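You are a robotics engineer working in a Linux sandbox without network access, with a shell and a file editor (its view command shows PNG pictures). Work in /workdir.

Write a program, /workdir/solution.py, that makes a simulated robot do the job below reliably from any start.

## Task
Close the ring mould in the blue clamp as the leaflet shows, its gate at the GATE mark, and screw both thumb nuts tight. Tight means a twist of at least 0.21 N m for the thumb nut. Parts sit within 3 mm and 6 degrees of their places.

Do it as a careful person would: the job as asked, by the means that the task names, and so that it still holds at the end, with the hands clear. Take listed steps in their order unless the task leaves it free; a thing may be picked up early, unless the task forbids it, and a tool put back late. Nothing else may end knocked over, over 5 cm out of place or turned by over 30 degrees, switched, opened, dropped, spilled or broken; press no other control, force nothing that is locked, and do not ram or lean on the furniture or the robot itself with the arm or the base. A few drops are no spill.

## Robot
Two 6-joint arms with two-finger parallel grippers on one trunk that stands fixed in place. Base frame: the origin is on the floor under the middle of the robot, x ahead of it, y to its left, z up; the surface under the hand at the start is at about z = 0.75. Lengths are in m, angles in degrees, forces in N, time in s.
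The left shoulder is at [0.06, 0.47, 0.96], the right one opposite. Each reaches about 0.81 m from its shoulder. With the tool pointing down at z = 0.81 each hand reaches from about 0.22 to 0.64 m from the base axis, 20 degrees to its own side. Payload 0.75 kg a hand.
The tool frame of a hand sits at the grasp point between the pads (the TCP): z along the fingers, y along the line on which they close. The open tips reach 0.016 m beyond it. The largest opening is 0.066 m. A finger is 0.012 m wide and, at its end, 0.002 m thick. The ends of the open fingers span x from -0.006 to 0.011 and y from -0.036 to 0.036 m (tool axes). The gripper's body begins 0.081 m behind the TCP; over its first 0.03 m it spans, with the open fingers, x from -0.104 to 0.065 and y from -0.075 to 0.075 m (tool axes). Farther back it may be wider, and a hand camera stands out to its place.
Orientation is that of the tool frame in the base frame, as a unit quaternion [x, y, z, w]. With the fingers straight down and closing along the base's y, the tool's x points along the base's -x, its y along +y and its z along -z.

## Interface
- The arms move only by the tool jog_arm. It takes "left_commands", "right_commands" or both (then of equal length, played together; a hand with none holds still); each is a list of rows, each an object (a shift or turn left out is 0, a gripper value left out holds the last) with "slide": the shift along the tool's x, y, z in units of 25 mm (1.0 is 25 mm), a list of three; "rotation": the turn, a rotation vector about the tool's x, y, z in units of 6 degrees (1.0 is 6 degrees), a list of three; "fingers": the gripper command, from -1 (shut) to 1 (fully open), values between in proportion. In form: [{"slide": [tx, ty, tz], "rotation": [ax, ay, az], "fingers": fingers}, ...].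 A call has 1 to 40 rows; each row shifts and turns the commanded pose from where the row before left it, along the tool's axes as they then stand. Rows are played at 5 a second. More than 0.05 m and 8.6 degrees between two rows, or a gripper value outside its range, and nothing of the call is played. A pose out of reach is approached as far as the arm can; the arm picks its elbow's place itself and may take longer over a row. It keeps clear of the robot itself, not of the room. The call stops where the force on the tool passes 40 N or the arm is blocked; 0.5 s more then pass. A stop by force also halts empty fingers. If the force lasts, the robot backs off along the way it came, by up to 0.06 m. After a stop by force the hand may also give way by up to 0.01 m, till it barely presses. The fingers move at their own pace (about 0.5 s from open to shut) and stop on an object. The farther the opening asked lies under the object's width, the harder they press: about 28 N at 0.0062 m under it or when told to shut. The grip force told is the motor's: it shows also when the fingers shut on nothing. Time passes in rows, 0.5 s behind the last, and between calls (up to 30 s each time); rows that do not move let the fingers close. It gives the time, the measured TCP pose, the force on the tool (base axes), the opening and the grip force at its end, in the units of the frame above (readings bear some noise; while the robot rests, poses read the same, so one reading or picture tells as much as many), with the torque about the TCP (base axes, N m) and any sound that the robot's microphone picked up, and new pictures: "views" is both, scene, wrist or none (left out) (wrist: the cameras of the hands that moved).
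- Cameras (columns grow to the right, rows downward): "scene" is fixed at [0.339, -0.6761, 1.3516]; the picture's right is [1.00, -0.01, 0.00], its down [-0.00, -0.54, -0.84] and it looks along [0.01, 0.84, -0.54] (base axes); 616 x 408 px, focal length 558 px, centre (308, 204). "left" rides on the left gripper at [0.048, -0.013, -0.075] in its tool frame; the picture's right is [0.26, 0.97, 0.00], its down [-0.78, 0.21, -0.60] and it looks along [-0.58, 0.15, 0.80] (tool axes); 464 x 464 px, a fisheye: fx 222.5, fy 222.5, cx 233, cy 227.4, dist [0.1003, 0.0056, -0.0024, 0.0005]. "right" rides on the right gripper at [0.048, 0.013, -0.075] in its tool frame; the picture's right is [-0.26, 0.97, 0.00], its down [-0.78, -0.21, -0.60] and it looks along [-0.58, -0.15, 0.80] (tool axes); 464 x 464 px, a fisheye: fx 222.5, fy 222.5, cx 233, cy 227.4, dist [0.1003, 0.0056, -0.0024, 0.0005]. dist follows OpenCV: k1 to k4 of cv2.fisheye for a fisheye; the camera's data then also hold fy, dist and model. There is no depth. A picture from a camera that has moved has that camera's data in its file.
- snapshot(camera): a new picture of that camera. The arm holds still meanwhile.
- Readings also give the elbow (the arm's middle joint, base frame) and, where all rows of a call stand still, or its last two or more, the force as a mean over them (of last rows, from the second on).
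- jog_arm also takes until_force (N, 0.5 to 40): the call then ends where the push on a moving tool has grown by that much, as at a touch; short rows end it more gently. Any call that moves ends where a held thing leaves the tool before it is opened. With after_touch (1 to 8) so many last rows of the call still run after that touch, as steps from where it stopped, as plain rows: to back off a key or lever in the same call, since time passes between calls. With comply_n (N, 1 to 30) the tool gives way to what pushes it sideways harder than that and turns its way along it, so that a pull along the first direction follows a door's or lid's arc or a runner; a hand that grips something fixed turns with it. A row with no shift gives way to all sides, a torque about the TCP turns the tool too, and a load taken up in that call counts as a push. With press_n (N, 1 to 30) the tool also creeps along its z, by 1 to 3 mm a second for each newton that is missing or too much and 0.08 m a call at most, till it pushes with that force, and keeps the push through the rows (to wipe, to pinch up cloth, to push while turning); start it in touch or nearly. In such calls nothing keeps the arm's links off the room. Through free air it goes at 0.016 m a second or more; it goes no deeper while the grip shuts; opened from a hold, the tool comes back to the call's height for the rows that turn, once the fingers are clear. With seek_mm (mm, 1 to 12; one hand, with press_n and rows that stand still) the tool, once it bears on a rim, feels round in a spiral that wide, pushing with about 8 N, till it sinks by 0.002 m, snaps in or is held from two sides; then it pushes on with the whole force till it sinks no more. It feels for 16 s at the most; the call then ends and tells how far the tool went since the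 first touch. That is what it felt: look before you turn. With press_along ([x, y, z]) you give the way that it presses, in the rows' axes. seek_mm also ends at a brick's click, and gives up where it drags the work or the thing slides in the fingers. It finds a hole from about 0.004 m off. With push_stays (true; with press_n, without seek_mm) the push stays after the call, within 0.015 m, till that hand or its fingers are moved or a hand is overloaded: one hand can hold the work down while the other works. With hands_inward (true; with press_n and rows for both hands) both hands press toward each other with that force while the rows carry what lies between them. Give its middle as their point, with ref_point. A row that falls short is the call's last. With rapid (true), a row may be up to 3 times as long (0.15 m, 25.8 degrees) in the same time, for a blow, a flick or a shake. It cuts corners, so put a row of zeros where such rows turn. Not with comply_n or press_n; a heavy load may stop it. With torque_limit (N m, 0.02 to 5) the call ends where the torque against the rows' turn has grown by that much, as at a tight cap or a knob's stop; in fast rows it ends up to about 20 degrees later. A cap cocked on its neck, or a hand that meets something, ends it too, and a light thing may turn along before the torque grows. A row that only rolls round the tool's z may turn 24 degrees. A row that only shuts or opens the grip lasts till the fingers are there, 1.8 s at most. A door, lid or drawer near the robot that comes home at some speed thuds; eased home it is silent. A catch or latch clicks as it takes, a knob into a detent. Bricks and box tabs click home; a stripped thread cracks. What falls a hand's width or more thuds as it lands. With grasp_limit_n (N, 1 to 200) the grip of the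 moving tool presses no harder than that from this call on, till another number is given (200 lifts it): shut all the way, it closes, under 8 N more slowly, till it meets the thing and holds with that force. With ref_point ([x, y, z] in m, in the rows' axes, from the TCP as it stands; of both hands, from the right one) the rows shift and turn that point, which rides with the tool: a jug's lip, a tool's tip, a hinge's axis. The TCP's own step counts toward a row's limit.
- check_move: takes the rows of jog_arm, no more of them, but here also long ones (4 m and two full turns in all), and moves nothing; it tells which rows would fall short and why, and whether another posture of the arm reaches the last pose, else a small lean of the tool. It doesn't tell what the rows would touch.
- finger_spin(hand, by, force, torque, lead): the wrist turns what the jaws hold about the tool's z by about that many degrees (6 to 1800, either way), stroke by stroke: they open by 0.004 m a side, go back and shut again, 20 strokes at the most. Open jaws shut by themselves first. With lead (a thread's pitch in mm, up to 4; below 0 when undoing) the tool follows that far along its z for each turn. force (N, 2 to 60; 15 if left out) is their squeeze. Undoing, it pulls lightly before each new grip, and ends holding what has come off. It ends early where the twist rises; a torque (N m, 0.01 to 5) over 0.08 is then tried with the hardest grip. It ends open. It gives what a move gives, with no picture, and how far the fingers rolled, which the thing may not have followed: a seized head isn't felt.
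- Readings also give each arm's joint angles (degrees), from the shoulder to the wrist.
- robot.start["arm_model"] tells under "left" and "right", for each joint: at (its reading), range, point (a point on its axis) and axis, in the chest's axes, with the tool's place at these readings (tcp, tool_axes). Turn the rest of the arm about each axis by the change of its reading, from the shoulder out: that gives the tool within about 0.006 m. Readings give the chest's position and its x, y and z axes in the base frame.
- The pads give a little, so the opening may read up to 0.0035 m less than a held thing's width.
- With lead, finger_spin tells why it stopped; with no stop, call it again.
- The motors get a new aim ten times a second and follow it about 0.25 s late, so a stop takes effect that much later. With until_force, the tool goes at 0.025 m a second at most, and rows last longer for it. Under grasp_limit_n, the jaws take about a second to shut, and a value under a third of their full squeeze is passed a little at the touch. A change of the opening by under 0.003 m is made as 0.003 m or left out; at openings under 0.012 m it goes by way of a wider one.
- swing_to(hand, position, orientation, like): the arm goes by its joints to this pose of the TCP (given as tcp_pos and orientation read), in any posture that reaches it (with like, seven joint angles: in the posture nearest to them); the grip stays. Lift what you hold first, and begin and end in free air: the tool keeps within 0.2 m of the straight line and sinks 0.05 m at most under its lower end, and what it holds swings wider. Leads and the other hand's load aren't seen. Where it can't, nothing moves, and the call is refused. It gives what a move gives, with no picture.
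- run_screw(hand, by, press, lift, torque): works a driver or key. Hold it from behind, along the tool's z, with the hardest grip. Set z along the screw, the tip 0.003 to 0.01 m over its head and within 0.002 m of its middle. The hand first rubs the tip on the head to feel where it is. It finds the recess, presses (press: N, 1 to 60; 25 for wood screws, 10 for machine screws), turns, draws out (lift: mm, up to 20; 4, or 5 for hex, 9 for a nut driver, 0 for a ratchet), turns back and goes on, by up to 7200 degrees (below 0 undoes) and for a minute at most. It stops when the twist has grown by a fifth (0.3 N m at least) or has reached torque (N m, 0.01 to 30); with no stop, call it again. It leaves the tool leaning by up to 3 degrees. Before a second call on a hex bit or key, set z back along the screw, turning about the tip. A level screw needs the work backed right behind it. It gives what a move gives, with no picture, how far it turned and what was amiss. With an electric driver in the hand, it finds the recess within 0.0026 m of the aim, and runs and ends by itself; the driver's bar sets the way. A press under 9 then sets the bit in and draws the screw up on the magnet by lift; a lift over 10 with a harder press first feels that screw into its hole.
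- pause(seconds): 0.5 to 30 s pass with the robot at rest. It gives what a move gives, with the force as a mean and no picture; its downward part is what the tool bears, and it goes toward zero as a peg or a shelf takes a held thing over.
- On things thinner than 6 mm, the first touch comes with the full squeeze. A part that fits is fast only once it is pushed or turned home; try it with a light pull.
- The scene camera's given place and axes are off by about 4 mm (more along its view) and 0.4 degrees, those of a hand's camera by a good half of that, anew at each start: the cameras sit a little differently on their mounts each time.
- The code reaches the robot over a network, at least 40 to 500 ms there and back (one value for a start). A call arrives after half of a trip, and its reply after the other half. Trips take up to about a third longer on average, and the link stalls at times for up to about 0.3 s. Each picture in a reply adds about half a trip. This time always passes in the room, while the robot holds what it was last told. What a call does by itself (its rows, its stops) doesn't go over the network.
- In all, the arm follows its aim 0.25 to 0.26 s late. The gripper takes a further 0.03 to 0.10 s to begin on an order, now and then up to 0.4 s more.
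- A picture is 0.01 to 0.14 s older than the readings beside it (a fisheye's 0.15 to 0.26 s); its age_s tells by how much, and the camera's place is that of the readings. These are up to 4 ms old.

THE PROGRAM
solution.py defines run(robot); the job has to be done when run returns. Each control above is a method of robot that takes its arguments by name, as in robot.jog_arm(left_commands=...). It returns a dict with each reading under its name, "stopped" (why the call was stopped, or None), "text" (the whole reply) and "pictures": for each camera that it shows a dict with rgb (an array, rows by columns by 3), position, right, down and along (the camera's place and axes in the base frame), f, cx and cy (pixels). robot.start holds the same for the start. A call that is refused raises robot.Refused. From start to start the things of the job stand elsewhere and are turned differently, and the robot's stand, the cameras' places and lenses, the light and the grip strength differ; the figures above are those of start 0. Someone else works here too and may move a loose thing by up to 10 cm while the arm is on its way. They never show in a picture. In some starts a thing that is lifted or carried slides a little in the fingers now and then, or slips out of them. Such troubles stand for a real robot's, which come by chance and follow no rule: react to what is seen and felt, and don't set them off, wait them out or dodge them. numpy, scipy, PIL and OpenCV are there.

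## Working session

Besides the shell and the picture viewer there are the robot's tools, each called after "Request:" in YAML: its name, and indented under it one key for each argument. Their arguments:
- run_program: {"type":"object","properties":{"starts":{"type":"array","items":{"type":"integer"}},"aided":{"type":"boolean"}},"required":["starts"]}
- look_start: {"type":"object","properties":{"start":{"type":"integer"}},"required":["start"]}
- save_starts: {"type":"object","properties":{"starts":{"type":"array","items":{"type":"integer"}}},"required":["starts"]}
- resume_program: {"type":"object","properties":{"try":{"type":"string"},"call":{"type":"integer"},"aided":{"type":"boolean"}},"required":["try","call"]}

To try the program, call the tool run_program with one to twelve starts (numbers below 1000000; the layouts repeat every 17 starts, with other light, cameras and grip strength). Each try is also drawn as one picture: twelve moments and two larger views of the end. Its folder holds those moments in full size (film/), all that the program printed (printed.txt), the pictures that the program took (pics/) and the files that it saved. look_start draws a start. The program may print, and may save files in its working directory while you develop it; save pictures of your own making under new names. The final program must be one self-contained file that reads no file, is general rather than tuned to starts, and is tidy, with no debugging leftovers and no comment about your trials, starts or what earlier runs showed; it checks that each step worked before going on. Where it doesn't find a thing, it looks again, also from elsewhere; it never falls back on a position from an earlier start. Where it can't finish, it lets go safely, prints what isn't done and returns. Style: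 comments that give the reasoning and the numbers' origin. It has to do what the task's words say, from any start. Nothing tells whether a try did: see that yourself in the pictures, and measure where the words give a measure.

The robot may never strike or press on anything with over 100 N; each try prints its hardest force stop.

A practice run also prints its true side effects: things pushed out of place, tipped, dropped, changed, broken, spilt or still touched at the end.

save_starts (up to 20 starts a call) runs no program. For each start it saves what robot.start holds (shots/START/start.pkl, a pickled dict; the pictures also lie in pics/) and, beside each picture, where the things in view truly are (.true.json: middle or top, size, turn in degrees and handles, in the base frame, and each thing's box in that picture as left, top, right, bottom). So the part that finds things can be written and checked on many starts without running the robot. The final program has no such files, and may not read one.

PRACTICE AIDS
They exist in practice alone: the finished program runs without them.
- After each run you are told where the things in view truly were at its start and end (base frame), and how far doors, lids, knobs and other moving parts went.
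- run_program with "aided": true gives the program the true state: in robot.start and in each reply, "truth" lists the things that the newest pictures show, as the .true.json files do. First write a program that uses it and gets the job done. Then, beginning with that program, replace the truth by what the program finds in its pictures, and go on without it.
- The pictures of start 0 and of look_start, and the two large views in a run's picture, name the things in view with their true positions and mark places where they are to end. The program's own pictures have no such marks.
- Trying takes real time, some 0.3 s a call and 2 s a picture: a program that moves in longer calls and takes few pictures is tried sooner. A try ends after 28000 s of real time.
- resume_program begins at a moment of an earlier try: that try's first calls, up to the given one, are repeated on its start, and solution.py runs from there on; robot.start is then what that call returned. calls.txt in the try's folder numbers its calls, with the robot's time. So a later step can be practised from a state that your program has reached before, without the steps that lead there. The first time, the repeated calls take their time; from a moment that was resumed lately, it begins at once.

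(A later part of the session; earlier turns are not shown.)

```bash
cd /workdir; cat dev/src/40_arm.py dev/src/50_plan.py
```

```text
# ---------------------------------------------------------------- the arms
# Joints: waist, shoulder, elbow, forearm roll, wrist pitch, wrist roll; all 0 with the arm stretched upward.

JOINT_AXES = Z, Y, Y, Z, Y, Z
# The arm model's ranges with a reserve; the elbow also keeps off its straight position.
LOWEST = np.array([-160, -60, 14, -120, 15, -165]) * DEG
HIGHEST = np.array([160, 80, 150, 120, 120, 165]) * DEG
STROKE = 155 * DEG  # the wrist rolls this far to either side to screw a nut on
# How far a motor's aim leads its joint while that slides, from the lag in either direction.
FRICTION = np.array([0.2, 0.75, 0.38, 0.02, 0.04, 0.1]) * DEG
STIFFNESS = np.array([80, 80, 80, 20, 20, 20])  # N m per radian, from lag against force reading


class Arm:
    """One arm. Poses are those of the true tool: the readings, corrected by an offset for each joint."""

    def __init__(self, robot, side):
        self.robot, self.side = robot, side
        model = robot.start["arm_model"][side]
        point = np.array(model["point"])
        self.shoulder = point[1] + robot.start["chest position"]
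        self.links = norm(point[3] - point[1]), norm(point[5] - point[3]), norm(model["tcp"] - point[5])
        self.offset, self.calibrated = np.zeros(6), False
        self.bias = np.zeros(6)  # the lead of the aims that a load takes up
        self.balked = []  # postures that it didn't get to
        self.held = self.grip = None  # the part in the fingers, and its pose in the tool
        self.hold = None  # the tool's pose in that part, as it was taken
        self.read(robot.start)
        self.aim = self.joints.copy()
        picture = robot.start["pictures"][side]
        axes = Rotation.from_matrix(np.c_[picture["right"], picture["down"], picture["along"]]).as_matrix()
        self.mount = inv(self.tool) @ frame(picture["position"], axes)

    def forward(self, joints, jacobian=False):
        pose, axes, origins = frame(self.shoulder), [], []
        upper, lower, hand = self.links
        for angle, axis, length in zip(joints, JOINT_AXES, (0, upper, lower, 0, hand, 0)):
            axes.append(pose[:3, :3] @ axis)
            origins.append(pose[:3, 3])
            pose = pose @ turn(axis, angle) @ frame(Z * length)
        return np.cross(axes, pose[:3, 3] - np.array(origins)).T if jacobian else pose

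    def inverse(self, pose):
        """Joint angles with the elbow up; the elbow is straight where the pose is out of reach."""
        upper, lower, hand = self.links
        wrist = pose[:3, 3] - hand * pose[:3, 2] - self.shoulder
        waist = np.arctan2(wrist[1], wrist[0])
        elbow = np.arccos(np.clip((wrist @ wrist - upper ** 2 - lower ** 2) / (2 * upper * lower), -1, 1))
        shoulder = np.arccos(wrist[2] / norm(wrist)) - np.arctan2(lower * np.sin(elbow), upper + lower * np.cos(elbow))
        r = turn(Y, -shoulder - elbow) @ turn(Z, -waist) @ pose
        return np.array([waist, shoulder, elbow, np.arctan2(r[1, 2], r[0, 2]),
                         np.arccos(np.clip(r[2, 2], -1, 1)), np.arctan2(r[2, 1], -r[2, 0])])

    def joints_for(self, tool):
        return self.inverse(tool) - self.offset

    def reserve(self, tool):
        """The least angle that any joint has left to its limit at this pose."""
        joints = self.joints_for(tool)
        return np.minimum(joints - LOWEST, HIGHEST - joints).min()

    def read(self, reply):
        self.reply = reply
        self.opening = reply[self.side + "_opening"]
        self.joints = self.inverse(frame(reply[self.side + "_tcp_pos"],
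                                         Rotation.from_quat(reply[self.side + "_orientation"]).as_matrix()))
        self.tool = self.forward(self.joints + self.offset)
        if self.held:
            self.held.pose = self.tool @ self.grip

    def jog(self, rows, **options):
        self.read(self.robot.jog_arm(**{self.side + "_commands": rows}, **options))
        stopped = self.reply["stopped"]
        if stopped or "out of reach" in self.reply["text"]:
            self.aim = self.joints.copy()  # the robot has dropped the pose it was told
        if self.held and self.opening < self.held.width - 5 * MM:
            part, self.held = self.held, None
            part.fell = True
            raise Trouble(f"the {part.name} has left the fingers")
        if stopped:
            raise Trouble(f"the {self.side} arm was stopped: {stopped}")

    def play(self, aims):
        """Send the motors through these aims, a row for each unless that is over a row's limits."""
        rows, last = [], self.aim
        for aim in aims:
            step = inv(self.forward(last)) @ self.forward(aim)
            count = int(max(norm(step[:3, 3]) / 0.04, norm(rotvec(step)) / (7.5 * DEG))) + 1
            poses = [self.forward(joints) for joints in np.linspace(last, aim, count + 1)]
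            for a, b in zip(poses, poses[1:]):
                step = inv(a) @ b
                rows.append({"slide": (step[:3, 3] / 0.025).tolist(), "rotation": (rotvec(step) / (6 * DEG)).tolist()})
            last = aim
        self.aim = last
        for first in range(0, len(rows), 40):
            self.jog(rows[first:first + 40])

    def follow(self, path, force=None):
        """Lead the joints along `path`, each aim ahead by its friction; `force` is to act on the work.

        In free air (no force given) any lag beyond the friction is put down to the load.
        """
        start = self.joints
        push = 0 if force is None else self.forward(start, True).T @ force / STIFFNESS
        leads = np.clip(5 * np.diff([start, *path], axis=0), -FRICTION, FRICTION)
        aims = list(path + leads + self.bias + push)
        if len(aims) == 1:
            # The robot passes over changes of under 1.5 mm, so a small one goes by way of
            # a detour that stays within the shoulder's friction and moves nothing.
            aims.insert(0, aims[0] - np.eye(6)[1] * np.copysign(0.5 * DEG, leads[0, 1]))
        self.play(aims)
        if force is None:
            # Each move ends with a scatter of some 0.2 degrees, so short ones only count in part.
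            travel, lag = self.joints - start, self.aim - self.joints - self.bias
            friction = np.clip(lag + 5 * travel * (travel * leads[-1] > 0), -FRICTION, FRICTION)
            self.bias += (0.35 + 0.5 * ramp(abs(travel).max(), 0, 15 * DEG)) * (lag - friction)

    def swing(self, tool):
        """Go by the joints, starting and ending gently."""
        goal = self.joints_for(tool)
        length = max(norm((tool - self.tool)[:3, 3]) / 0.025, abs(goal - self.joints).max() / (5 * DEG))
        share = (1 - np.cos(np.linspace(0, np.pi, int(length) + 3)[1:, None])) / 2
        self.follow(self.joints + share * (goal - self.joints))

    def line(self, tool, step=8 * MM, force=None):
        """Go straight to a pose whose orientation is about the present one."""
        if norm(rotvec(tool @ inv(self.tool))) > 12 * DEG or self.reserve(tool) < -2 * DEG:
            raise Trouble(f"the {self.side} arm can't go straight to where it is needed")
        shift = (self.tool - tool)[:3, 3]
        left = np.linspace(1, 0, int(norm(shift) / step) + 2)[1:]
        self.follow([self.joints_for(frame(share * shift) @ tool) for share in left], force)

    def orbit(self, pivot, axis, angle, force=None):
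        """Carry the hand round an axis of the pose `pivot`; gives the pose that it should end at."""
        poses = [pivot @ turn(axis, share * angle) @ inv(pivot) @ self.tool for share in np.linspace(0, 1, 20)[1:]]
        self.follow([self.joints_for(pose) for pose in poses], force)
        return poses[-1]

    def steer(self, tool, force=None):
        """Go to a pose nearby, leaning the hand about its load to take up the last 1.5 mm.

        The wrist has next to no friction and does that better than the arm's joints can.
        """
        wrist, pivot = -Z * self.links[2], carry(tool, self.point())
        gap = (carry(self.tool, wrist) - carry(tool, wrist)) * [1, 1, 0]
        gap *= min(1, 1.5 * MM / (norm(gap) + 1e-9)) * (norm(gap) < 4 * MM)
        lever = carry(tool, wrist) - pivot
        self.line(frame(pivot, np.cross(lever, gap) / (lever @ lever)) @ frame(-pivot) @ tool, force=force)

    def point(self):
        """What is being aimed, in the tool: the held part's underside, or the fingertips."""
        return self.grip[:3, 3] if self.held else TIPS

    def settle(self, tool, across, height=1 * MM):
        """Correct the pose until it is right within these bounds; after eight tries, three times as much will do."""
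        for slack in [1] * 8 + [3] * 4:
            error = (carry(tool, self.point()) - carry(self.tool, self.point())) / slack
            if norm(error[:2]) < across and abs(error[2]) < height and norm(rotvec(tool @ inv(self.tool))) < slack * DEG:
                return
            self.steer(tool)
        self.balked.append(self.joints_for(tool))
        raise Trouble(f"the {self.side} arm doesn't get to where it is needed")

    def roll(self, angle, step=23 * DEG, **options):
        """Turn the wrist alone; gives how far it went."""
        before, count = self.joints[5], int(abs(angle) / step) + 1
        self.aim = self.aim + np.eye(6)[5] * angle
        self.jog([{"rotation": [0, 0, angle / count / (6 * DEG)]}] * count, **options)
        return self.joints[5] - before

    def twist(self):
        """The torque with which the work resists a forward roll; the wrist's friction adds up to 0.1 N m."""
        return -self.tool[:3, 2] @ self.reply[self.side + "_torque"]

    def relax(self):
        """Take all push off the work."""
        self.play([self.joints + self.bias])

    def fingers(self, opening):
        self.jog([{"fingers": float(np.clip(2 * opening / FULL_OPENING - 1, -1, 1))}, {}])

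    def close_on(self, name, width):
        self.relax()
        self.fingers(0)
        self.check_grip(name, width)

    def check_grip(self, name, width):
        if abs(self.opening + PAD_GIVE - width) > 3 * MM:
            raise Trouble(f"the fingers aren't closed on the {name}")

    def look(self):
        self.jog([{}], views="wrist")
        return View(self.reply["pictures"][self.side], self.tool, self.mount, self.opening, self.held)


# ---------------------------------------------------------------- choosing grasps

DOWN = frame(rotation=np.diag([-1.0, 1.0, -1.0]))  # fingers down; the camera is on the side of -x
BODY_PLANES = ConvexHull(BODY).equations
ROOM_TO_RELEASE = 6 * MM  # how much wider than the part the fingers open
# The robot won't bring these points of the hand (rail ends, motor, wrist) nearer to its trunk than this x; found with check_move.
BULK, TRUNK = np.array([(0, -60, -120), (0, 60, -120), (-90, 0, -120), (0, 0, -200)]) * MM, 0.197
LIFT = 0.1  # the highest that a part is carried over the table: 24 mm over the studs


def hand_gaps(tool, opening, obstacles):
    """The gaps between the hand and the table, the trunk and each solid near it."""
    corners = carry(tool, np.vstack([on_finger(np.vstack(FINGER), side, opening) for side in (-1, 1)] + [BODY]))
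    gaps = [corners[:, 2].min() - TABLE, carry(tool, BULK)[:, 0].min() - TRUNK]
    for part in obstacles:
        if apart(part.pose, tool) < part.radius + 0.17:
            local, to_tool = carry(inv(part.pose), corners), inv(tool) @ part.pose
            for solid, cloud in zip(part.solids, part.clouds):
                gap = np.maximum(solid.outside(local), local[:, 2] - solid.top).min()
                points = carry(to_tool, cloud)
                folded = np.c_[points[:, 0], abs(points[:, 1]) - opening / 2, points[:, 2]]
                for where, planes in [(points, BODY_PLANES)] + [(folded, planes) for planes in FINGER_PLANES]:
                    gap = min(gap, (where @ planes[:, :3].T + planes[:, 3]).max(1).min())
                gaps.append(gap)
    return np.array(gaps)


def strain(arm, tool, rise):
    """How awkward a pose is for the arm, from which it also has to go up by `rise`; inf if it can't."""
    high = raised(tool, rise)
    if min(arm.reserve(tool), arm.reserve(high)) < 0:
        return np.inf
    joints = arm.joints_for(high)
    balks = sum(abs(arm.joints_for(tool) - balked).max() < 8 * DEG for balked in arm.balked)
    return (max(0, 42 * DEG - joints[2]) / (20 * DEG)) ** 2 + 0.1 * (joints[5] / (90 * DEG)) ** 2 + 4 * balks


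def easiest(arm, choices, opening, obstacles, rise, limit=np.inf):
    """Of (cost, tool pose, anything) choices the cheapest under `limit`, counting strain and nearness to obstacles."""
    def nearness(tool):
        gaps = hand_gaps(tool, opening, obstacles)
        return 3 * np.exp(-gaps / (2 * MM)).sum() if gaps.min() > -0.5 * MM else np.inf

    # Both take time to work out, so they are only added to the choice that is in the lead.
    surcharges = (lambda tool: strain(arm, tool, rise)), nearness
    queue = sorted((cost, number, 0, tool, extra) for number, (cost, tool, extra) in enumerate(choices))
    while queue and queue[0][0] < limit:
        cost, number, added, tool, extra = queue[0]
        if added == len(surcharges):
            return cost, tool, extra
        heapq.heapreplace(queue, (cost + surcharges[added](tool), number, added + 1, tool, extra))
    return np.inf, None, None


def likenesses(part, pose):
    return [pose @ turn(Z, 2 * np.pi * k / part.turns) for k in range(part.turns)]


def holds(part, upright):
    """The ways to hold a part, as (cost, pose of the tool in the part).

    Leaning about the line of closing leaves the pads flat on the part, and each 10 degrees
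    of it add some 30 mm to the arm's reach.
    """
    if part.round:
        headings, shifts = [0], [0]
    else:
        across = 0 if part.solids[0].high[0] > part.solids[0].high[1] else np.pi / 2
        headings, shifts = across + np.arange(2 // part.turns) * np.pi, [0] if part.mirrors else (-20, -10, 0, 10, 20)
    for heading, shift, lean in itertools.product(headings, shifts, [0] if upright else range(-20, 51, 10)):
        corner = (TIP_FRONT - TIPS)[0] * abs(np.sin(lean * DEG))
        tips = frame([shift * MM, 0, part.pinch + corner]) @ turn(Y, -lean * DEG) @ DOWN
        yield (lean / 22) ** 2 + (shift / 15) ** 2, turn(Z, heading) @ tips @ frame(-TIPS)


def ways_to_take(part, pose, hold):
    """Choices for easiest(). The far plate may be taken askew: the closing pads set it square."""
    tips, across = frame(carry(hold, TIPS)), hold[:3, 1]
    skews = itertools.product((0, -10, 10, -20, 20, -27, 27), (0, -4, 4, -8, 8)) if part.long else [(0, 0)]
    for (skew, roll), likeness in itertools.product(skews, likenesses(part, pose)):
        askew = turn(Z, skew * DEG) @ turn(np.cross(across, Z), roll * DEG)
        lower = part.width / 2 * abs(np.sin(roll * DEG))  # so that the higher fingertip still meets the part's side
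        yield (skew / 10) ** 2 + (roll / 3) ** 2, likeness @ raised(tips, -lower) @ askew @ inv(tips) @ hold, likeness


def plan_move(arm, part, source, goals, obstacles, upright=False, limit=np.inf):
    """The cheapest way for one arm to take the part from the pose `source` to one of the (cost, pose) `goals`."""
    best = SimpleNamespace(cost=limit, arm=None)
    for cost, hold in sorted(holds(part, upright), key=lambda way: way[0]):
        if cost >= best.cost:
            break
        taking, tool, likeness = easiest(arm, ways_to_take(part, source, hold), part.opening, obstacles, 0.05, best.cost - cost)
        if tool is not None:
            putting, _, goal = best_way_to_put(arm, part, hold, goals, obstacles, best.cost - cost - taking)
            if goal is not None:
                best = SimpleNamespace(cost=cost + taking + putting, arm=arm, tool=tool, source=likeness, goal=goal)
    return best


def best_way_to_put(arm, part, hold, goals, obstacles, limit=np.inf):
    """The result of easiest() for a part that is held so; its last item is the pose that the part gets."""
    choices = [(cost, pose @ hold, pose) for cost, goal in goals for pose in likenesses(part, goal)]
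    rise = TABLE + LIFT - choices[0][2][2, 3] if choices else 0
    return easiest(arm, choices, part.width + ROOM_TO_RELEASE, obstacles, rise, limit)


def tipping_hold(part, lean=-40):
    """The tool's pose in a toppled part, which is taken at a lean of -40 degrees and stood up at 50.

    Leaning farther either way, the hand's body would meet the table.
    """
    return frame(part.centres[0] * Z) @ turn(Y, -lean * DEG) @ DOWN @ frame(2 * MM * Z - TIPS)


def plan_tipping(arms, part, source, obstacles, limit=np.inf):
    """The arm and heading that are best for giving a part at the pose `source` a quarter turn on the table."""
    best = SimpleNamespace(cost=limit, arm=None)
    for arm, heading in itertools.product(arms, likenesses(part, source) if source[2, 3] < TABLE + 4 * MM else []):
        arc = [raised(heading @ tipping_hold(part, lean), 6 * MM) for lean in range(-40, 51, 10)]
        if min(map(arm.reserve, arc)) > 0 and np.ptp([arm.joints_for(tool)[5] for tool in arc]) < np.pi:
            cost = sum(easiest(arm, [(0, tool, None)], part.opening, obstacles, 0.03)[0] for tool in arc[::3]) / 2
            if cost < best.cost:
                best = SimpleNamespace(cost=cost, arm=arm, source=heading)
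    return best


def viewpoint(arm, target, distance, roll=0, lean=0, sideways=0):
    """A pose that shows `target` in the upper half of the picture, where no finger is; angles in degrees.

    The outward lean is changed as far as the arm needs.
    """
    outward = turn(Z, np.arctan2(*(target - arm.shoulder)[1::-1]))
    in_tool = arm.mount[:3, 3] * [1, 0, 1] + carry(turn(Y, -6 * DEG), distance * Z)
    for more in sorted(range(-30, 80, 3), key=abs):
        attitude = outward @ turn(X, sideways * DEG) @ turn(Y, -(lean + more) * DEG) @ turn(Z, roll * DEG) @ DOWN
        tool = frame(target) @ attitude @ frame(-in_tool)
        if arm.reserve(tool) > 0 and arm.joints_for(tool)[2] > 30 * DEG:
            return tool
    raise Trouble("a place is too far away to be looked at")


# ---------------------------------------------------------------- sliding the clamp

UPRIGHT_REACH = 0.575  # from the shoulder; an upright hand at a nut then still has the elbow bent by 30 degrees
GYRATION = 0.065  # the clamp's friction torque over its friction force, from how it turns when pulled at a stud
STUD_OPENING = 22 * MM


def overreach(arm, pose):
    """How far the farther stud of a clamp at this pose is beyond an upright hand's reach."""
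    return norm((carry(pose, np.outer(STUDS, X) * MM) - arm.shoulder)[:, :2], axis=1).max() - UPRIGHT_REACH


def pulled(pose, stud, way):
    """The clamp's pose after its stud (a point in the clamp) has been drawn along a short `way`."""
    at = carry(pose, stud)
    lever = (at - pose[:3, 3]) * [1, 1, 0]
    return frame(at + way, np.cross(lever, way) / (lever @ lever + GYRATION ** 2)) @ frame(-at) @ pose


def plan_pull(arm, clamp, clutter, obstacles):
    """The pull at a stud that does most to bring both studs within reach, or None if none gains 5 mm.

    The fingers close along the pull, for across it the stud would slip out.
    """
    def room(pose):
        return clutter.query(carry(pose, clamp.footprint))[0].min()

    pulls, margin = [], min(8 * MM, room(clamp.pose) - 1 * MM)
    for x, direction in itertools.product(STUDS, ring(36)):
        stud, pose = np.array([x, 0, 26]) * MM, clamp.pose
        for length in np.arange(5, 100, 5) * MM:
            pose = pulled(pose, stud, 5 * MM * direction)
            if room(pose) < margin:
                break
            if overreach(arm, pose) < overreach(arm, clamp.pose) - 5 * MM:
                pulls.append((max(overreach(arm, pose), -0.012) + 0.15 * length, stud, direction, length))
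    for _, stud, direction, length in sorted(pulls, key=lambda pull: pull[0]):
        tips = frame(carry(clamp.pose, stud), Z * np.arctan2(direction[1], direction[0]))
        choices = []
        for heading, skew, lean, roll in itertools.product((-90, 90), (0, -20, 20), (0, -15, 15), (0, -5, 5)):
            tool = tips @ turn(Z, (heading + skew) * DEG) @ turn(X, roll * DEG) @ turn(Y, lean * DEG) @ DOWN @ frame(-TIPS)
            at_end = strain(arm, frame(direction * length) @ tool, 0.06)
            choices.append(((skew / 20) ** 2 + (lean / 20) ** 2 + (roll / 6) ** 2 + at_end, tool, None))
        cost, tool, _ = easiest(arm, choices, STUD_OPENING, obstacles, 0.06)
        if cost < 6:
            return SimpleNamespace(tool=tool, stud=stud, direction=direction, length=length)
    return None
```

```bash
cd /workdir; cat dev/src/60_job.py
```

```text
# ---------------------------------------------------------------- the job

# Doubt in a pose before it is fitted to a picture, as standard deviations along and about x, y, z (mm, degrees).
RESTING = 3, 3, 0.6, 0.3, 0.3, 4  # a thing that lies flat
FREE = 10, 10, 10, 5, 5, 5  # the same, seen by a hand that isn't calibrated yet
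STANDING = 3, 3, 0.1, 0.1, 0.1, 1  # a pin in a thing that has just been measured
LEANING = 5, 5, 6, 10, 10, 4  # a part that has fallen
SEATED = 0.6, 0.6, 0.5, 0.3, 0.3, 1  # a part that sits in the clamp
PLACED = 2, 2, 1, 2, 2, 3  # a part that has just been put in, and is to be checked
HELD = 2, 0.4, 2, 1, 3, 1  # in the tool's axes: the pads fix it sideways; along them it can slide and pivot
# Slides in the fingers (mm along the tool's x and z) to start fits from, which catch within about 2 mm.
SLIDES = [list(itertools.product(*steps)) for steps in (((0, -2.5, 2.5), (0, 2.5)), (range(-9, 10, 2), range(-6, 10, 3)))]
PIVOTS = -30, -15, 15, 30  # degrees; the same for the core, which turns easily between the pads
# Offsets (mm, along and across the pads) to try when a part doesn't enter; its chamfer catches within 1.2 mm.
TRIALS = ((0, 0), (0, 0), (1.4, 0), (-1.4, 0), (0, 1.3), (0, -1.3),
          (1.4, 1.3), (-1.4, -1.3), (1.4, -1.3), (-1.4, 1.3), (3, 0), (-3, 0))
DROP = 2.5 * MM  # where the fingers would touch down first, a part may be let go from so high
EASY = 4  # the cost of a move that leans the hand by about 35 degrees
# Roll, outward lean and sideways lean (degrees) and opening (mm) for the pictures that calibrate a hand.
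STATIONS = (0, -18, 0, 66), (80, 10, 15, 40), (0, 35, 0, 14), (-80, 20, -15, 66), (-140, 0, 10, 26)
FARTHEST = 0.68  # x beyond which neither arm reaches; the leaflet stands there
CLOSE, AFAR = 0.21, 0.34  # from the camera to what it looks at
TOUR = (0.4, 0.2), (0.52, -0.07), (0.53, 0.25), (0.35, -0.08)  # pictures of these spots cover all that the arms reach


class Job:
    """The two arms, what is known of the things, and the skills to find, take and put them."""

    def __init__(self, robot):
        self.robot = robot
        self.left, self.right = Arm(robot, "left"), Arm(robot, "right")
        self.parts = make_parts()
        self.everything = [p for entry in vars(self.parts).values() for p in (entry if isinstance(entry, list) else [entry])]
        self.no_good = []  # places where a part couldn't be set down

    def around(self, *but):
        """The things whose places are known."""
        return [part for part in self.everything if part.pose is not None and part not in but]

    # ---- moving about

    def park(self, arm):
        """Back to the arm's own side, clear of the other arm and of the table."""
        self.travel(arm, frame([0.3, 0.75 * arm.shoulder[1], TABLE + 0.2]) @ DOWN)

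    def travel(self, arm, tool):
        """Up, across over whatever stands near the way, and down to the pose."""
        other = self.right if arm is self.left else self.left
        if apart(other.tool, tool) < 0.3 and abs(other.tool[1, 3]) < 0.3:
            self.park(other)
        way = [arm.forward(q) for q in np.linspace(arm.joints, arm.joints_for(tool), 12) + arm.offset]
        span = max(0.07, arm.held.radius + 0.03 if arm.held else 0)
        top = TABLE
        for part in self.around(arm.held):
            points = carry(part.pose, np.vstack(part.clouds))
            near = cKDTree([carry(pose, TIPS)[:2] for pose in way]).query(points[:, :2])[0] < span
            top = points[near, 2].max(initial=top)
        lowest = carry(arm.grip, np.vstack(arm.held.clouds)) if arm.held else TIPS[None]
        up, down = (max(0, top + 22 * MM - carry(pose, lowest)[:, 2].min()) for pose in (arm.tool, tool))
        if up:
            arm.line(self.within_reach(arm, raised(arm.tool, up)))
        arm.swing(self.within_reach(arm, raised(tool, down)))
        if down:
            arm.line(tool)

    @staticmethod
    def within_reach(arm, tool):
        """The pose, drawn toward the shoulder if the arm would be overstretched there."""
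        inward = (arm.shoulder - tool[:3, 3]) * [1, 1, 0]
        for share in np.arange(0, 0.2, 0.005):
            if arm.joints_for(frame(share * inward) @ tool)[2] > LOWEST[2]:
                break
        return frame(share * inward) @ tool

    # ---- calibrating

    def calibrate(self, arm, anchor):
        """Find the camera's true mount from the fingers, then the joints' offsets from views of `anchor`."""
        shots = []
        for *angles, opening in STATIONS:
            self.travel(arm, viewpoint(arm, carry(anchor.pose, anchor.height * Z), 0.22, *angles))
            arm.fingers(opening * MM)
            shots.append((arm.look(), arm.joints))
        sights = [(View(view.picture, np.eye(4), arm.mount, view.opening), finger_edges(view.opening)) for view, _ in shots]
        fingers = fit(sights, np.eye(4), arm.mount, (3, 3, 6, 0.3, 0.3, 0.3), (), (20, 12, 8, 5, 3, 2, 2))
        if fingers.match < 0.5:
            raise Trouble(f"the {arm.side} camera doesn't show its fingers where they should be")
        arm.mount = inv(fingers.pose) @ arm.mount
        sightings = {}
        for second, (number, (view, joints)) in itertools.product((False, True), enumerate(shots)):
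            # The second round starts from the first one's result, and so can't slip onto a wrong edge.
            view.tool = arm.forward(joints + arm.offset)
            view.set_mount(arm.mount)
            pose = anchor.pose if second else search(view, anchor, TABLE, anchor.pose[:2, 3], 0.06, yaw_of(anchor.pose))[0][1]
            found = best_fit(view, anchor, [pose], FREE, ())
            if found.match > 0.6 and found.share > 0.5:
                spread = inv(found.information + np.eye(6)) + np.diag(np.repeat([0.15 * MM, 0.05 * DEG], 3) ** 2)
                sightings[number] = joints, inv(view.tool) @ found.pose, inv(np.linalg.cholesky(spread))
                misfit = self.solve_offsets(arm, anchor, sightings.values())
        if len(sightings) < 4 or misfit > 3:
            raise Trouble(f"the {arm.side} hand's views of the {anchor.name} don't agree")
        arm.calibrated = True
        arm.read(arm.reply)

    @staticmethod
    def solve_offsets(arm, anchor, sightings):
        """The offsets that make all sightings show one flat pose; gives their misfit in standard deviations."""
        def misfits(values):
            pose = frame([*values[6:8], TABLE], Z * values[8])
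            gaps = [(weight, inv(pose) @ arm.forward(joints + values[:6]) @ seen) for joints, seen, weight in sightings]
            # The arm's joints are off by about a degree, the wrist's by several.
            prior = values[:6] / (np.array([0.3, 1, 1, 4, 4, 4]) * DEG)
            return np.concatenate([weight @ np.r_[gap[:3, 3], rotvec(gap)] for weight, gap in gaps] + [prior])

        solution = least_squares(misfits, np.r_[arm.offset, anchor.pose[:2, 3], yaw_of(anchor.pose)], loss="soft_l1")
        arm.offset, anchor.pose = solution.x[:6], frame([*solution.x[6:8], TABLE], Z * solution.x[8])
        return np.sqrt(np.mean(solution.fun ** 2))

    def tie_arms(self, part):
        """Turn both arms' frames about their waists until they agree on where the part is."""
        arms, seen = (self.left, self.right), []
        for arm in arms:
            self.travel(arm, viewpoint(arm, part.pose[:3, 3], CLOSE))
            if not self.confirm(arm.look(), part, 0.05):
                raise Trouble(f"the {arm.side} hand doesn't see the {part.name}")
            seen.append(part.pose)

        def turns(angles):
            return [frame(arm.shoulder) @ turn(Z, angle) @ frame(-arm.shoulder) for arm, angle in zip(arms, angles)]

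        angles = least_squares(lambda angles: np.subtract(*(turns(angles) @ np.array(seen)))[:2, 3], [0, 0]).x
        if abs(angles).max() > 5 * DEG:
            raise Trouble(f"the two hands don't agree on the {part.name}")
        for arm, angle in zip(arms, angles):
            arm.offset[0] += angle
            arm.read(arm.reply)
        self.parts.clamp.pose = turns(angles)[0] @ self.parts.clamp.pose
        part.pose = turns(angles)[0] @ seen[0]

    # ---- looking at things

    def survey(self, again):
        parts = self.parts
        for part in self.everything:
            part.pose = part.base = None
        self.park(self.right)
        for arm, anchor in (self.left, parts.clamp), (self.right, parts.board):
            self.find([anchor], only=self.left)
            self.calibrate(arm, anchor)
        self.tie_arms(parts.board)
        self.find([parts.core, *parts.nuts, *parts.spacers, *parts.pins, parts.plate], parts.board.pose)
        self.find([parts.pink, parts.yellow])

    def find(self, missing, near=None, only=None):
        """Look for things: about the pose `near`, then all over the table, then again from other sides.

        What is made out from afar or in part is only believed after a close look.
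        """
        places = ([] if near is None else [(near[:2, 3], CLOSE)]) + [(xy, AFAR) for xy in TOUR]
        looks = [(*place, roll, True) for roll in (0, 60, -60) for place in places]
        while missing and looks:
            centre, distance, roll, planned = looks.pop(0)
            target = np.r_[centre, TABLE + 0.02]
            arm = only or self.nearer(target)
            self.travel(arm, viewpoint(arm, target, distance, roll))
            view = arm.look()
            for part in list(missing):
                seen = self.spot(view, part, centre, 0.7 * distance, RESTING if arm.calibrated else FREE)
                if seen and seen.sure:
                    missing.remove(part)
                    part = seen.part
                    if part.pose is None:
                        part.pose = seen.pose
                    self.shift(part, min(likenesses(part, seen.pose), key=lambda pose: norm(pose - part.pose)))
                    part.floor, part.base = seen.floor, seen.base
                    if part.fell:
                        self.confirm(view, part)
                elif seen and planned:
                    looks.insert(0, (seen.pose[:2, 3], CLOSE, roll, False))
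        if missing:
            raise Trouble("not found: " + ", ".join(part.name for part in missing))

    def look_again(self, part):
        """Go and see where a resting thing is now."""
        arm = self.left if part is self.parts.clamp else self.nearer(part.pose[:3, 3])
        self.travel(arm, viewpoint(arm, part.pose[:3, 3], CLOSE))
        if not self.confirm(arm.look(), part, 0.04):
            self.find([part], part.pose)

    def nearer(self, point):
        return min(self.left, self.right, key=lambda arm: norm(arm.shoulder - point))

    def spot(self, view, part, centre, radius, doubt):
        """The best sighting of a part within `radius` of `centre` in a picture, or None."""
        def rank(seen):  # the end of a lying pin may pass for a standing one, but not the other way round
            return seen.likeness * (seen.score if not part.mirrors else 1 if seen.part.round else 1.4)

        forms = [part, part.toppled] if part.fell and part.toppled else [part]
        return max((seen for form in forms for seen in self.sightings(view, form, centre, radius, doubt)), default=None, key=rank)

    def sightings(self, view, part, centre, radius, doubt):
        # A load hides over half of a part's colour and outline.
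        allowance = 2.5 if any(other.rests_on(part) for other in self.around()) and part is not self.parts.board else 1
        small = part.radius < 0.02
        for floor in {round(floor, 3) for base in [None] + self.around() for floor in self.floors(part, base)}:
            for likeness, guess in search(view, part, floor, centre, radius, count=20 if small else 3):
                likeness, base = likeness * allowance, self.under(part, guess)
                if (likeness < 0.45 or guess[0, 3] > FARTHEST or small and self.explained(view, part, guess)
                        or all(abs(floor - allowed) > 2 * MM for allowed in self.floors(part, base))):
                    continue
                # Beyond the table's edge, the screws in the robot's stand look like small parts.
                if small and not base and view.bare(carry(guess, ring(24) * (part.radius + 14 * MM))).mean() < 0.6:
                    continue
                seen = best_fit(view, part, [guess], doubt, self.around())
                seen.part, seen.floor, seen.base, seen.likeness = part, floor, base, likeness
                seen.pose, marked = read_mark(view, part, seen.pose)
                # Look-alikes of the small parts (lettering, holes, drawings) have a likeness of up to 0.65.
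                seen.sure = (marked and likeness > (0.66 if small else 0.55) and seen.share > 0.7
                             and norm((view.eye - seen.pose)[:3, 3]) < 1.3 * CLOSE)
                if part.mirrors or seen.match > 0.6 and seen.score > 0.45:
                    yield seen

    def explained(self, view, part, pose):
        """Whether another round thing (a stud, a peg, a twin) is in the line of sight to the part's upper face."""
        eye = view.eye[:3, 3]
        beyond = eye + 1.5 * (carry(pose, part.height * Z)[None] - eye)
        return any(solid.hides(carry(inv(other.pose), eye), carry(inv(other.pose), beyond), 2 * MM, 2 * MM)[0]
                   for other in self.around(part) for solid in other.solids if isinstance(solid, Rod))

    def under(self, part, pose):
        """The highest known thing at this place, None for the table."""
        there = [other for other in self.around(part)
                 if not other.rests_on(part) and other.solids[0].outside(carry(inv(other.pose), pose[:3, 3])) < 0]
        return max(there, key=lambda other: other.floor + other.height, default=None)

    def floors(self, part, base):
        """The heights at which a part that is looked for can stand on `base`."""
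        if base is None:
            return [TABLE, TABLE + REST_HEIGHT] if part is self.parts.plate else [TABLE]
        if part in self.parts.pins and base is self.parts.board:
            return [TABLE + 6 * MM]  # in its holes
        return [base.floor + base.height] if not base.round and part.radius < base.radius else []

    def confirm(self, view, part, radius=0.018, doubt=RESTING):
        """Look for a resting part where it is believed to be, and correct its pose."""
        ground, floor = np.eye(4), part.floor
        if part.mirrors and part.base:  # a pin's end tells its height too roughly
            ground, floor, doubt = part.base.pose, floor - part.base.floor, STANDING
        flat = level(inv(ground) @ part.pose)
        flat[2, 3] = floor
        found = locate(view, part, ground @ flat, radius, doubt, self.around())
        if part.fell and not part.round:
            guesses = [part.pose] + [raised(flat, 6 * MM) @ turn(axis, 12 * DEG) for axis in (X, -X, Y / 2, -Y / 2)]
            leaning = best_fit(view, part, guesses, LEANING, self.around())
            if leaning.match > 0.8 and tilt_of(leaning.pose) > 3 * DEG and leaning.score > (found.score if found else 0.6):
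                found = leaning
        if found:
            self.shift(part, found.pose)
        return bool(found)

    def see_clamp(self, view):
        """Correct the clamp's pose, unless what is held hides all but a few centimetres of its outline."""
        clamp = self.parts.clamp
        if not self.confirm(view, clamp) and outline(view, clamp, clamp.pose, self.around()).silhouette.sum() > 30:
            raise Trouble("the clamp isn't where it was seen")

    def shift(self, part, pose):
        """Give a part a new pose, and take along what rests on it."""
        for other in self.around():
            if other.base is part:
                self.shift(other, pose @ inv(part.pose) @ other.pose)
        part.pose = pose

    def feel_grip(self, arm, view):
        """Measure how the held part sits in the fingers; tell whether it could be made out there."""
        part = arm.held
        if part.mirrors:
            return True  # a held pin's edges are too faint; where it stood when it was grasped tells more
        # The halves are of rubber and get narrower in the grip.
        squash = np.diag([min(1, (arm.opening + PAD_GIVE) / part.width) if part.turns == 1 else 1, 1, 1, 1])
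        pivots = [frame(TIPS) @ turn(Y, angle * DEG) @ frame(-TIPS) for angle in PIVOTS if part is self.parts.core]
        for slides in SLIDES:
            changes = [frame([x * MM, 0, z * MM]) for x, z in slides] + pivots
            guesses = [arm.tool @ change @ arm.grip @ squash for change in changes]
            found = best_fit(view, part, guesses, HELD, self.around(), arm.tool @ frame(TIPS))
            if found.match > 0.65 and found.score > 0.4:
                part.pose = found.pose @ inv(squash)
                arm.grip = inv(arm.tool) @ part.pose
                return True
        return False

    def clutter(self, centre, part):
        """A search tree of the spots on the table about `centre` that aren't seen to be bare, leaving out `part`."""
        spots = (grid(0.3, 4 * MM) + [*centre, TABLE]).reshape(-1, 3)
        bare = np.zeros(len(spots), bool)
        arm = self.right if self.left.held else self.left
        for roll in 0, 50:  # each picture shows what the fingers hide in the other
            self.travel(arm, viewpoint(arm, np.r_[centre, TABLE], AFAR, roll))
            view = arm.look()
            bare |= view.bare(spots)
            for other in self.around():
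                if other is part or other.rests_on(part):
                    bare |= other.hides(other.pose, view.eye[:3, 3], spots, 7 * MM, 7 * MM)
        for other in self.around(part):
            if other.floor < TABLE + 0.013:
                bare &= other.solids[0].outside(carry(inv(other.pose), spots)) > 0
        return cKDTree(spots[~bare])

    def free_places(self, part):
        """Poses on the bare table that have room for the part, as (cost, pose): the handiest, and a spread of the rest."""
        taken = self.clutter((0.36, 0.04), part)
        places = [frame([x, y, TABLE], Z * yaw) for x in np.arange(0.26, 0.56, 0.015) for y in np.arange(-0.13, 0.24, 0.015)
                  for yaw in ([0] if part.round else np.arange(0, 360 / part.turns, 15) * DEG)]
        rated = []
        for pose in places:
            room = taken.query(carry(pose, part.footprint))[0].min()
            if room > 9 * MM and all(apart(pose, other) > 0.04 for other in self.no_good):
                reach = max(norm(arm.shoulder - pose[:3, 3]) for arm in (self.left, self.right))
                rated.append(((reach - min(room, 0.04)) / 0.1 + 0.5 * (room < 16 * MM), pose))
        rated.sort(key=lambda entry: entry[0])
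        ranks = np.unique(np.geomspace(1, len(rated), 60).astype(int) - 1) if rated else []
        return [(rated[rank][0] - rated[0][0], rated[rank][1]) for rank in ranks]

    # ---- taking and putting

    def take(self, plan, part):
        arm = plan.arm
        part.pose = plan.source
        hold = inv(part.pose) @ plan.tool
        self.travel(arm, raised(plan.tool, 0.05))
        arm.fingers(part.opening)
        for height, radius in (part.height + 6 * MM, 0.018), (3 * MM, 0.006):
            view = arm.look()
            if part.base:
                self.confirm(view, part.base)
            if not self.confirm(view, part, radius):
                raise Trouble(f"the {part.name} isn't where it was seen")
            tool = part.pose @ hold
            arm.settle(raised(tool, height), 1.5 * MM, 2.5 * MM)
        arm.settle(tool, 0.9 * MM, 0.9 * MM)
        arm.close_on(part.name, part.width)
        arm.held, arm.grip = part, squeezed(inv(arm.tool) @ part.pose, part)
        arm.hold, part.base, part.fell = inv(arm.grip), None, False
        arm.line(raised(arm.tool, 0.025), step=4 * MM)

    @staticmethod
    def sink(arm, tool):
        """Go straight down, to 3 mm under the pose or until the way is blocked; gives the height left.

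        The push stays at 2 N: all fits are loose, and at twice that a part can slide up the pads.
        """
        stalls = 0
        while stalls < 2:
            left = arm.tool[2, 3] - tool[2, 3]
            if left < -2 * MM:
                break
            arm.steer(raised(tool, max(left - 3 * MM, -3 * MM)), -2 * stalls * Z)
            stalls = stalls + 1 if arm.tool[2, 3] - tool[2, 3] > left - 0.8 * MM else 0
        return arm.tool[2, 3] - tool[2, 3]

    @staticmethod
    def shake(arm, reach):
        """Rock a part that hangs on the step at the foot of a stud's thread, under a light push."""
        low, centre = raised(arm.tool, -3 * MM), frame(arm.held.pose[:3, 3])
        ways = ring(8)[[0, 4, 2, 6, 1, 5, 3, 7]] * reach  # to and fro through the middle, where it drops
        poses = [frame(way) @ centre @ turn(Z, twist * DEG) @ inv(centre) @ low for way in ways for twist in (-1, 1)]
        arm.follow([arm.joints_for(pose) for pose in poses + [low]], 0 * Z)

    def put(self, arm, base, seat, entry):
        """Lower the held part to the pose `seat` on `base`; it may first touch at `entry` above that."""
        part = arm.held
        cost, _, pose = best_way_to_put(arm, part, raised(inv(arm.grip), DROP), [(0, base.pose @ seat)], self.around(part))
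        if cost == np.inf:
            raise Trouble(f"the {part.name} can't be put in as it is held")
        seat = inv(base.pose) @ pose
        self.travel(arm, raised(pose @ inv(arm.grip), entry + 0.02))
        self.aim_at(arm, base, seat, entry + 0.01, 1.5 * MM)
        blocked = entry
        for ahead, aside in TRIALS:
            trial = frame((inv(base.pose) @ level(arm.tool))[:3, :2] @ [ahead * MM, aside * MM]) @ seat
            self.aim_at(arm, base, trial, entry + 3 * MM, 0.9 * MM)
            left = self.sink(arm, base.pose @ trial @ inv(arm.grip))
            for reach in (3, 4, 5, 6):
                if 3.5 * MM < left < entry - 10 * MM:  # over the stud's tip, but not down
                    self.shake(arm, reach * MM)
                    left = self.sink(arm, base.pose @ trial @ inv(arm.grip))
            # A pin may slide in the fingers unseen, so it has to get well under the height at which it was last blocked.
            if left < (blocked - 6 * MM if part.mirrors else 3.5 * MM) and self.went_in(arm):
                return
            blocked = left
            arm.line(raised(arm.tool, entry + 6 * MM - (part.pose - base.pose @ seat)[2, 3]))
        raise Trouble(f"the {part.name} doesn't go in")

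    def went_in(self, arm):
        """Whether the held part has gone in with the hand; one that is caught on an edge may pivot instead."""
        part = arm.held
        if part in self.parts.nuts:
            return self.bites(arm)
        if part not in self.parts.spacers:  # the stud keeps those straight
            self.feel_grip(arm, arm.look())
            if tilt_of(part.pose) > 10 * DEG:
                raise Trouble(f"the {part.name} has pivoted in the fingers")
        return True

    @staticmethod
    def bites(arm):
        """Give the held nut a first turn, and tell by a light pull whether the thread has caught."""
        angle = min(STROKE - arm.joints[5], 130 * DEG)
        arm.orbit(frame(arm.held.pose[:3, 3]), Z, -angle, -1 * Z)
        before = arm.tool
        arm.line(raised(before, 8 * MM), 3 * MM, 0 * Z)
        # A loose nut comes up with 3 N; a caught one pulls with 9 N or more, which may tip the clamp a little.
        if (arm.tool - before)[2, 3] > 3 * MM and arm.reply[arm.side + "_ft_force"][2] > -7:
            arm.orbit(frame(arm.held.pose[:3, 3]), Z, angle, -1 * Z)
            return False
        arm.held.turned = angle
        return True

    def aim_at(self, arm, base, seat, height, across):
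        """Measure the held part and its seat in one picture, and bring it over that."""
        view = arm.look()
        if not self.feel_grip(arm, view):
            raise Trouble(f"the {arm.held.name} doesn't sit in the fingers as it was taken")
        self.see_clamp(view)
        if base is not self.parts.clamp:
            self.confirm(view, base, 0, SEATED)
        arm.settle(raised(base.pose @ seat @ inv(arm.grip), height), across)

    def let_go(self, arm):
        part = arm.held
        arm.relax()
        arm.held = None
        arm.fingers(part.width + ROOM_TO_RELEASE)
        arm.line(raised(arm.tool, part.height + 0.015), step=4 * MM)

    def set_down(self, arm, places):
        """Stand the held part on the table, at the easiest of these places."""
        part = arm.held
        for hold in inv(arm.grip), arm.hold:  # if it hangs too askew for the arm to right it, the table will
            cost, tool, pose = best_way_to_put(arm, part, raised(hold, DROP), places, self.around(part))
            if cost < np.inf:
                break
        else:
            raise Trouble(f"there is no room to set the {part.name} down")
        self.travel(arm, raised(tool, 0.03))
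        measured = not part.mirrors and self.feel_grip(arm, arm.look())
        tool = frame((pose - tool @ arm.grip)[:3, 3]) @ tool
        arm.settle(raised(tool, 0.015), 2 * MM, 2 * MM)
        self.sink(arm, tool)
        if carry(part.pose, np.vstack(part.clouds))[:, 2].min() > TABLE + (4 if measured else 14) * MM:
            self.no_good.append(pose)
            raise Trouble(f"the {part.name} doesn't get down to the table")
        self.let_go(arm)
        part.pose = level(part.pose)
        part.floor = part.pose[2, 3] = TABLE

    def prepare(self, part, planner):
        """The plan that planner(pose, limit) makes for a part, which is first moved on the table if that makes it easier."""
        plan = planner(part.pose, np.inf)
        if plan.cost > EASY:
            limit = plan.cost - 1
            places = [(cost + planner(place, limit).cost, place) for cost, place in self.free_places(part)]
            first = min((plan_move(arm, part, part.pose, places, self.around(part), limit=limit)
                         for arm in (self.right, self.left)), key=lambda plan: plan.cost)
            if first.arm:
                self.take(first, part)
                self.set_down(first.arm, [(0, first.goal)])
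                plan = planner(part.pose, np.inf)
        if not plan.arm:
            raise Trouble(f"there is no way to take the {part.name} as it has to be")
        return plan

    def fetch(self, part, goal):
        """Get the part into the left hand, held so that it can be brought to the pose `goal`."""
        def planner(source, limit):
            return plan_move(self.left, part, source, [(0, goal)], self.around(part), part in self.parts.nuts, limit)

        self.take(self.prepare(part, planner), part)

    def recover(self, part):
        """Find a part that has been lost, and stand it up if it has toppled."""
        near = None
        for form in filter(None, (part, part.toppled)):
            near = near if form.pose is None else form.pose
            form.pose = None
        part.fell |= part.round  # a small thing may also fall over as it is let go
        self.find([part], near)
        if part.pose is None:
            self.stand_up(part.toppled)
            part.pose, part.floor, part.base, part.toppled.pose = part.toppled.pose, TABLE, None, None

    def stand_up(self, part):
        """Give a toppled part one or two quarter turns; in between, a nut stands on its rim between the open pads."""
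        plan = self.prepare(part, lambda source, limit: plan_tipping((self.left, self.right), part, source, self.around(part), limit))
        arm, part.pose = plan.arm, plan.source
        self.travel(arm, raised(part.pose @ tipping_hold(part), 0.03))
        arm.fingers(part.opening)
        if not self.confirm(arm.look(), part):
            raise Trouble(f"the {part.name} isn't where it was seen")
        part.pose = level(part.pose)
        tool = part.pose @ tipping_hold(part)
        arm.settle(raised(tool, 6 * MM), 1.5 * MM, 2 * MM)
        for number, (before, after) in enumerate(zip(part.centres, part.centres[1:])):
            if number:
                tool = arm.orbit(raised(part.pose, before), Y, np.pi / 2)
                arm.settle(tool, 1.5 * MM, 2 * MM)
            self.sink(arm, tool)
            arm.close_on(part.name, part.width)
            low = arm.tool[2, 3]
            arm.line(raised(arm.tool, 0.025), step=4 * MM)
            lift = arm.tool[2, 3] - low
            tool = raised(arm.orbit(raised(part.pose, before + lift), Y, -np.pi / 2), after - before - lift)
            arm.check_grip(part.name, part.width)
            arm.settle(raised(tool, 8 * MM), 2 * MM, 2 * MM)
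            self.sink(arm, tool)
            arm.relax()
            arm.fingers(part.opening)
        arm.line(raised(arm.tool, 0.035), step=4 * MM)


def squeezed(grip, part):
    """The pose of a part in the tool once the pads have centred it and set it square."""
    axis = np.cross(grip[:3, 2], np.cross(Y, grip[:3, 2])) if part.round else grip[:3, abs(grip[1, :2]).argmax()]
    square = frame(rotation=np.cross(axis * np.sign(axis[1]), Y))
    grip = frame(TIPS) @ square @ frame(-TIPS) @ grip
    grip[1, 3] = 0
    return grip
```

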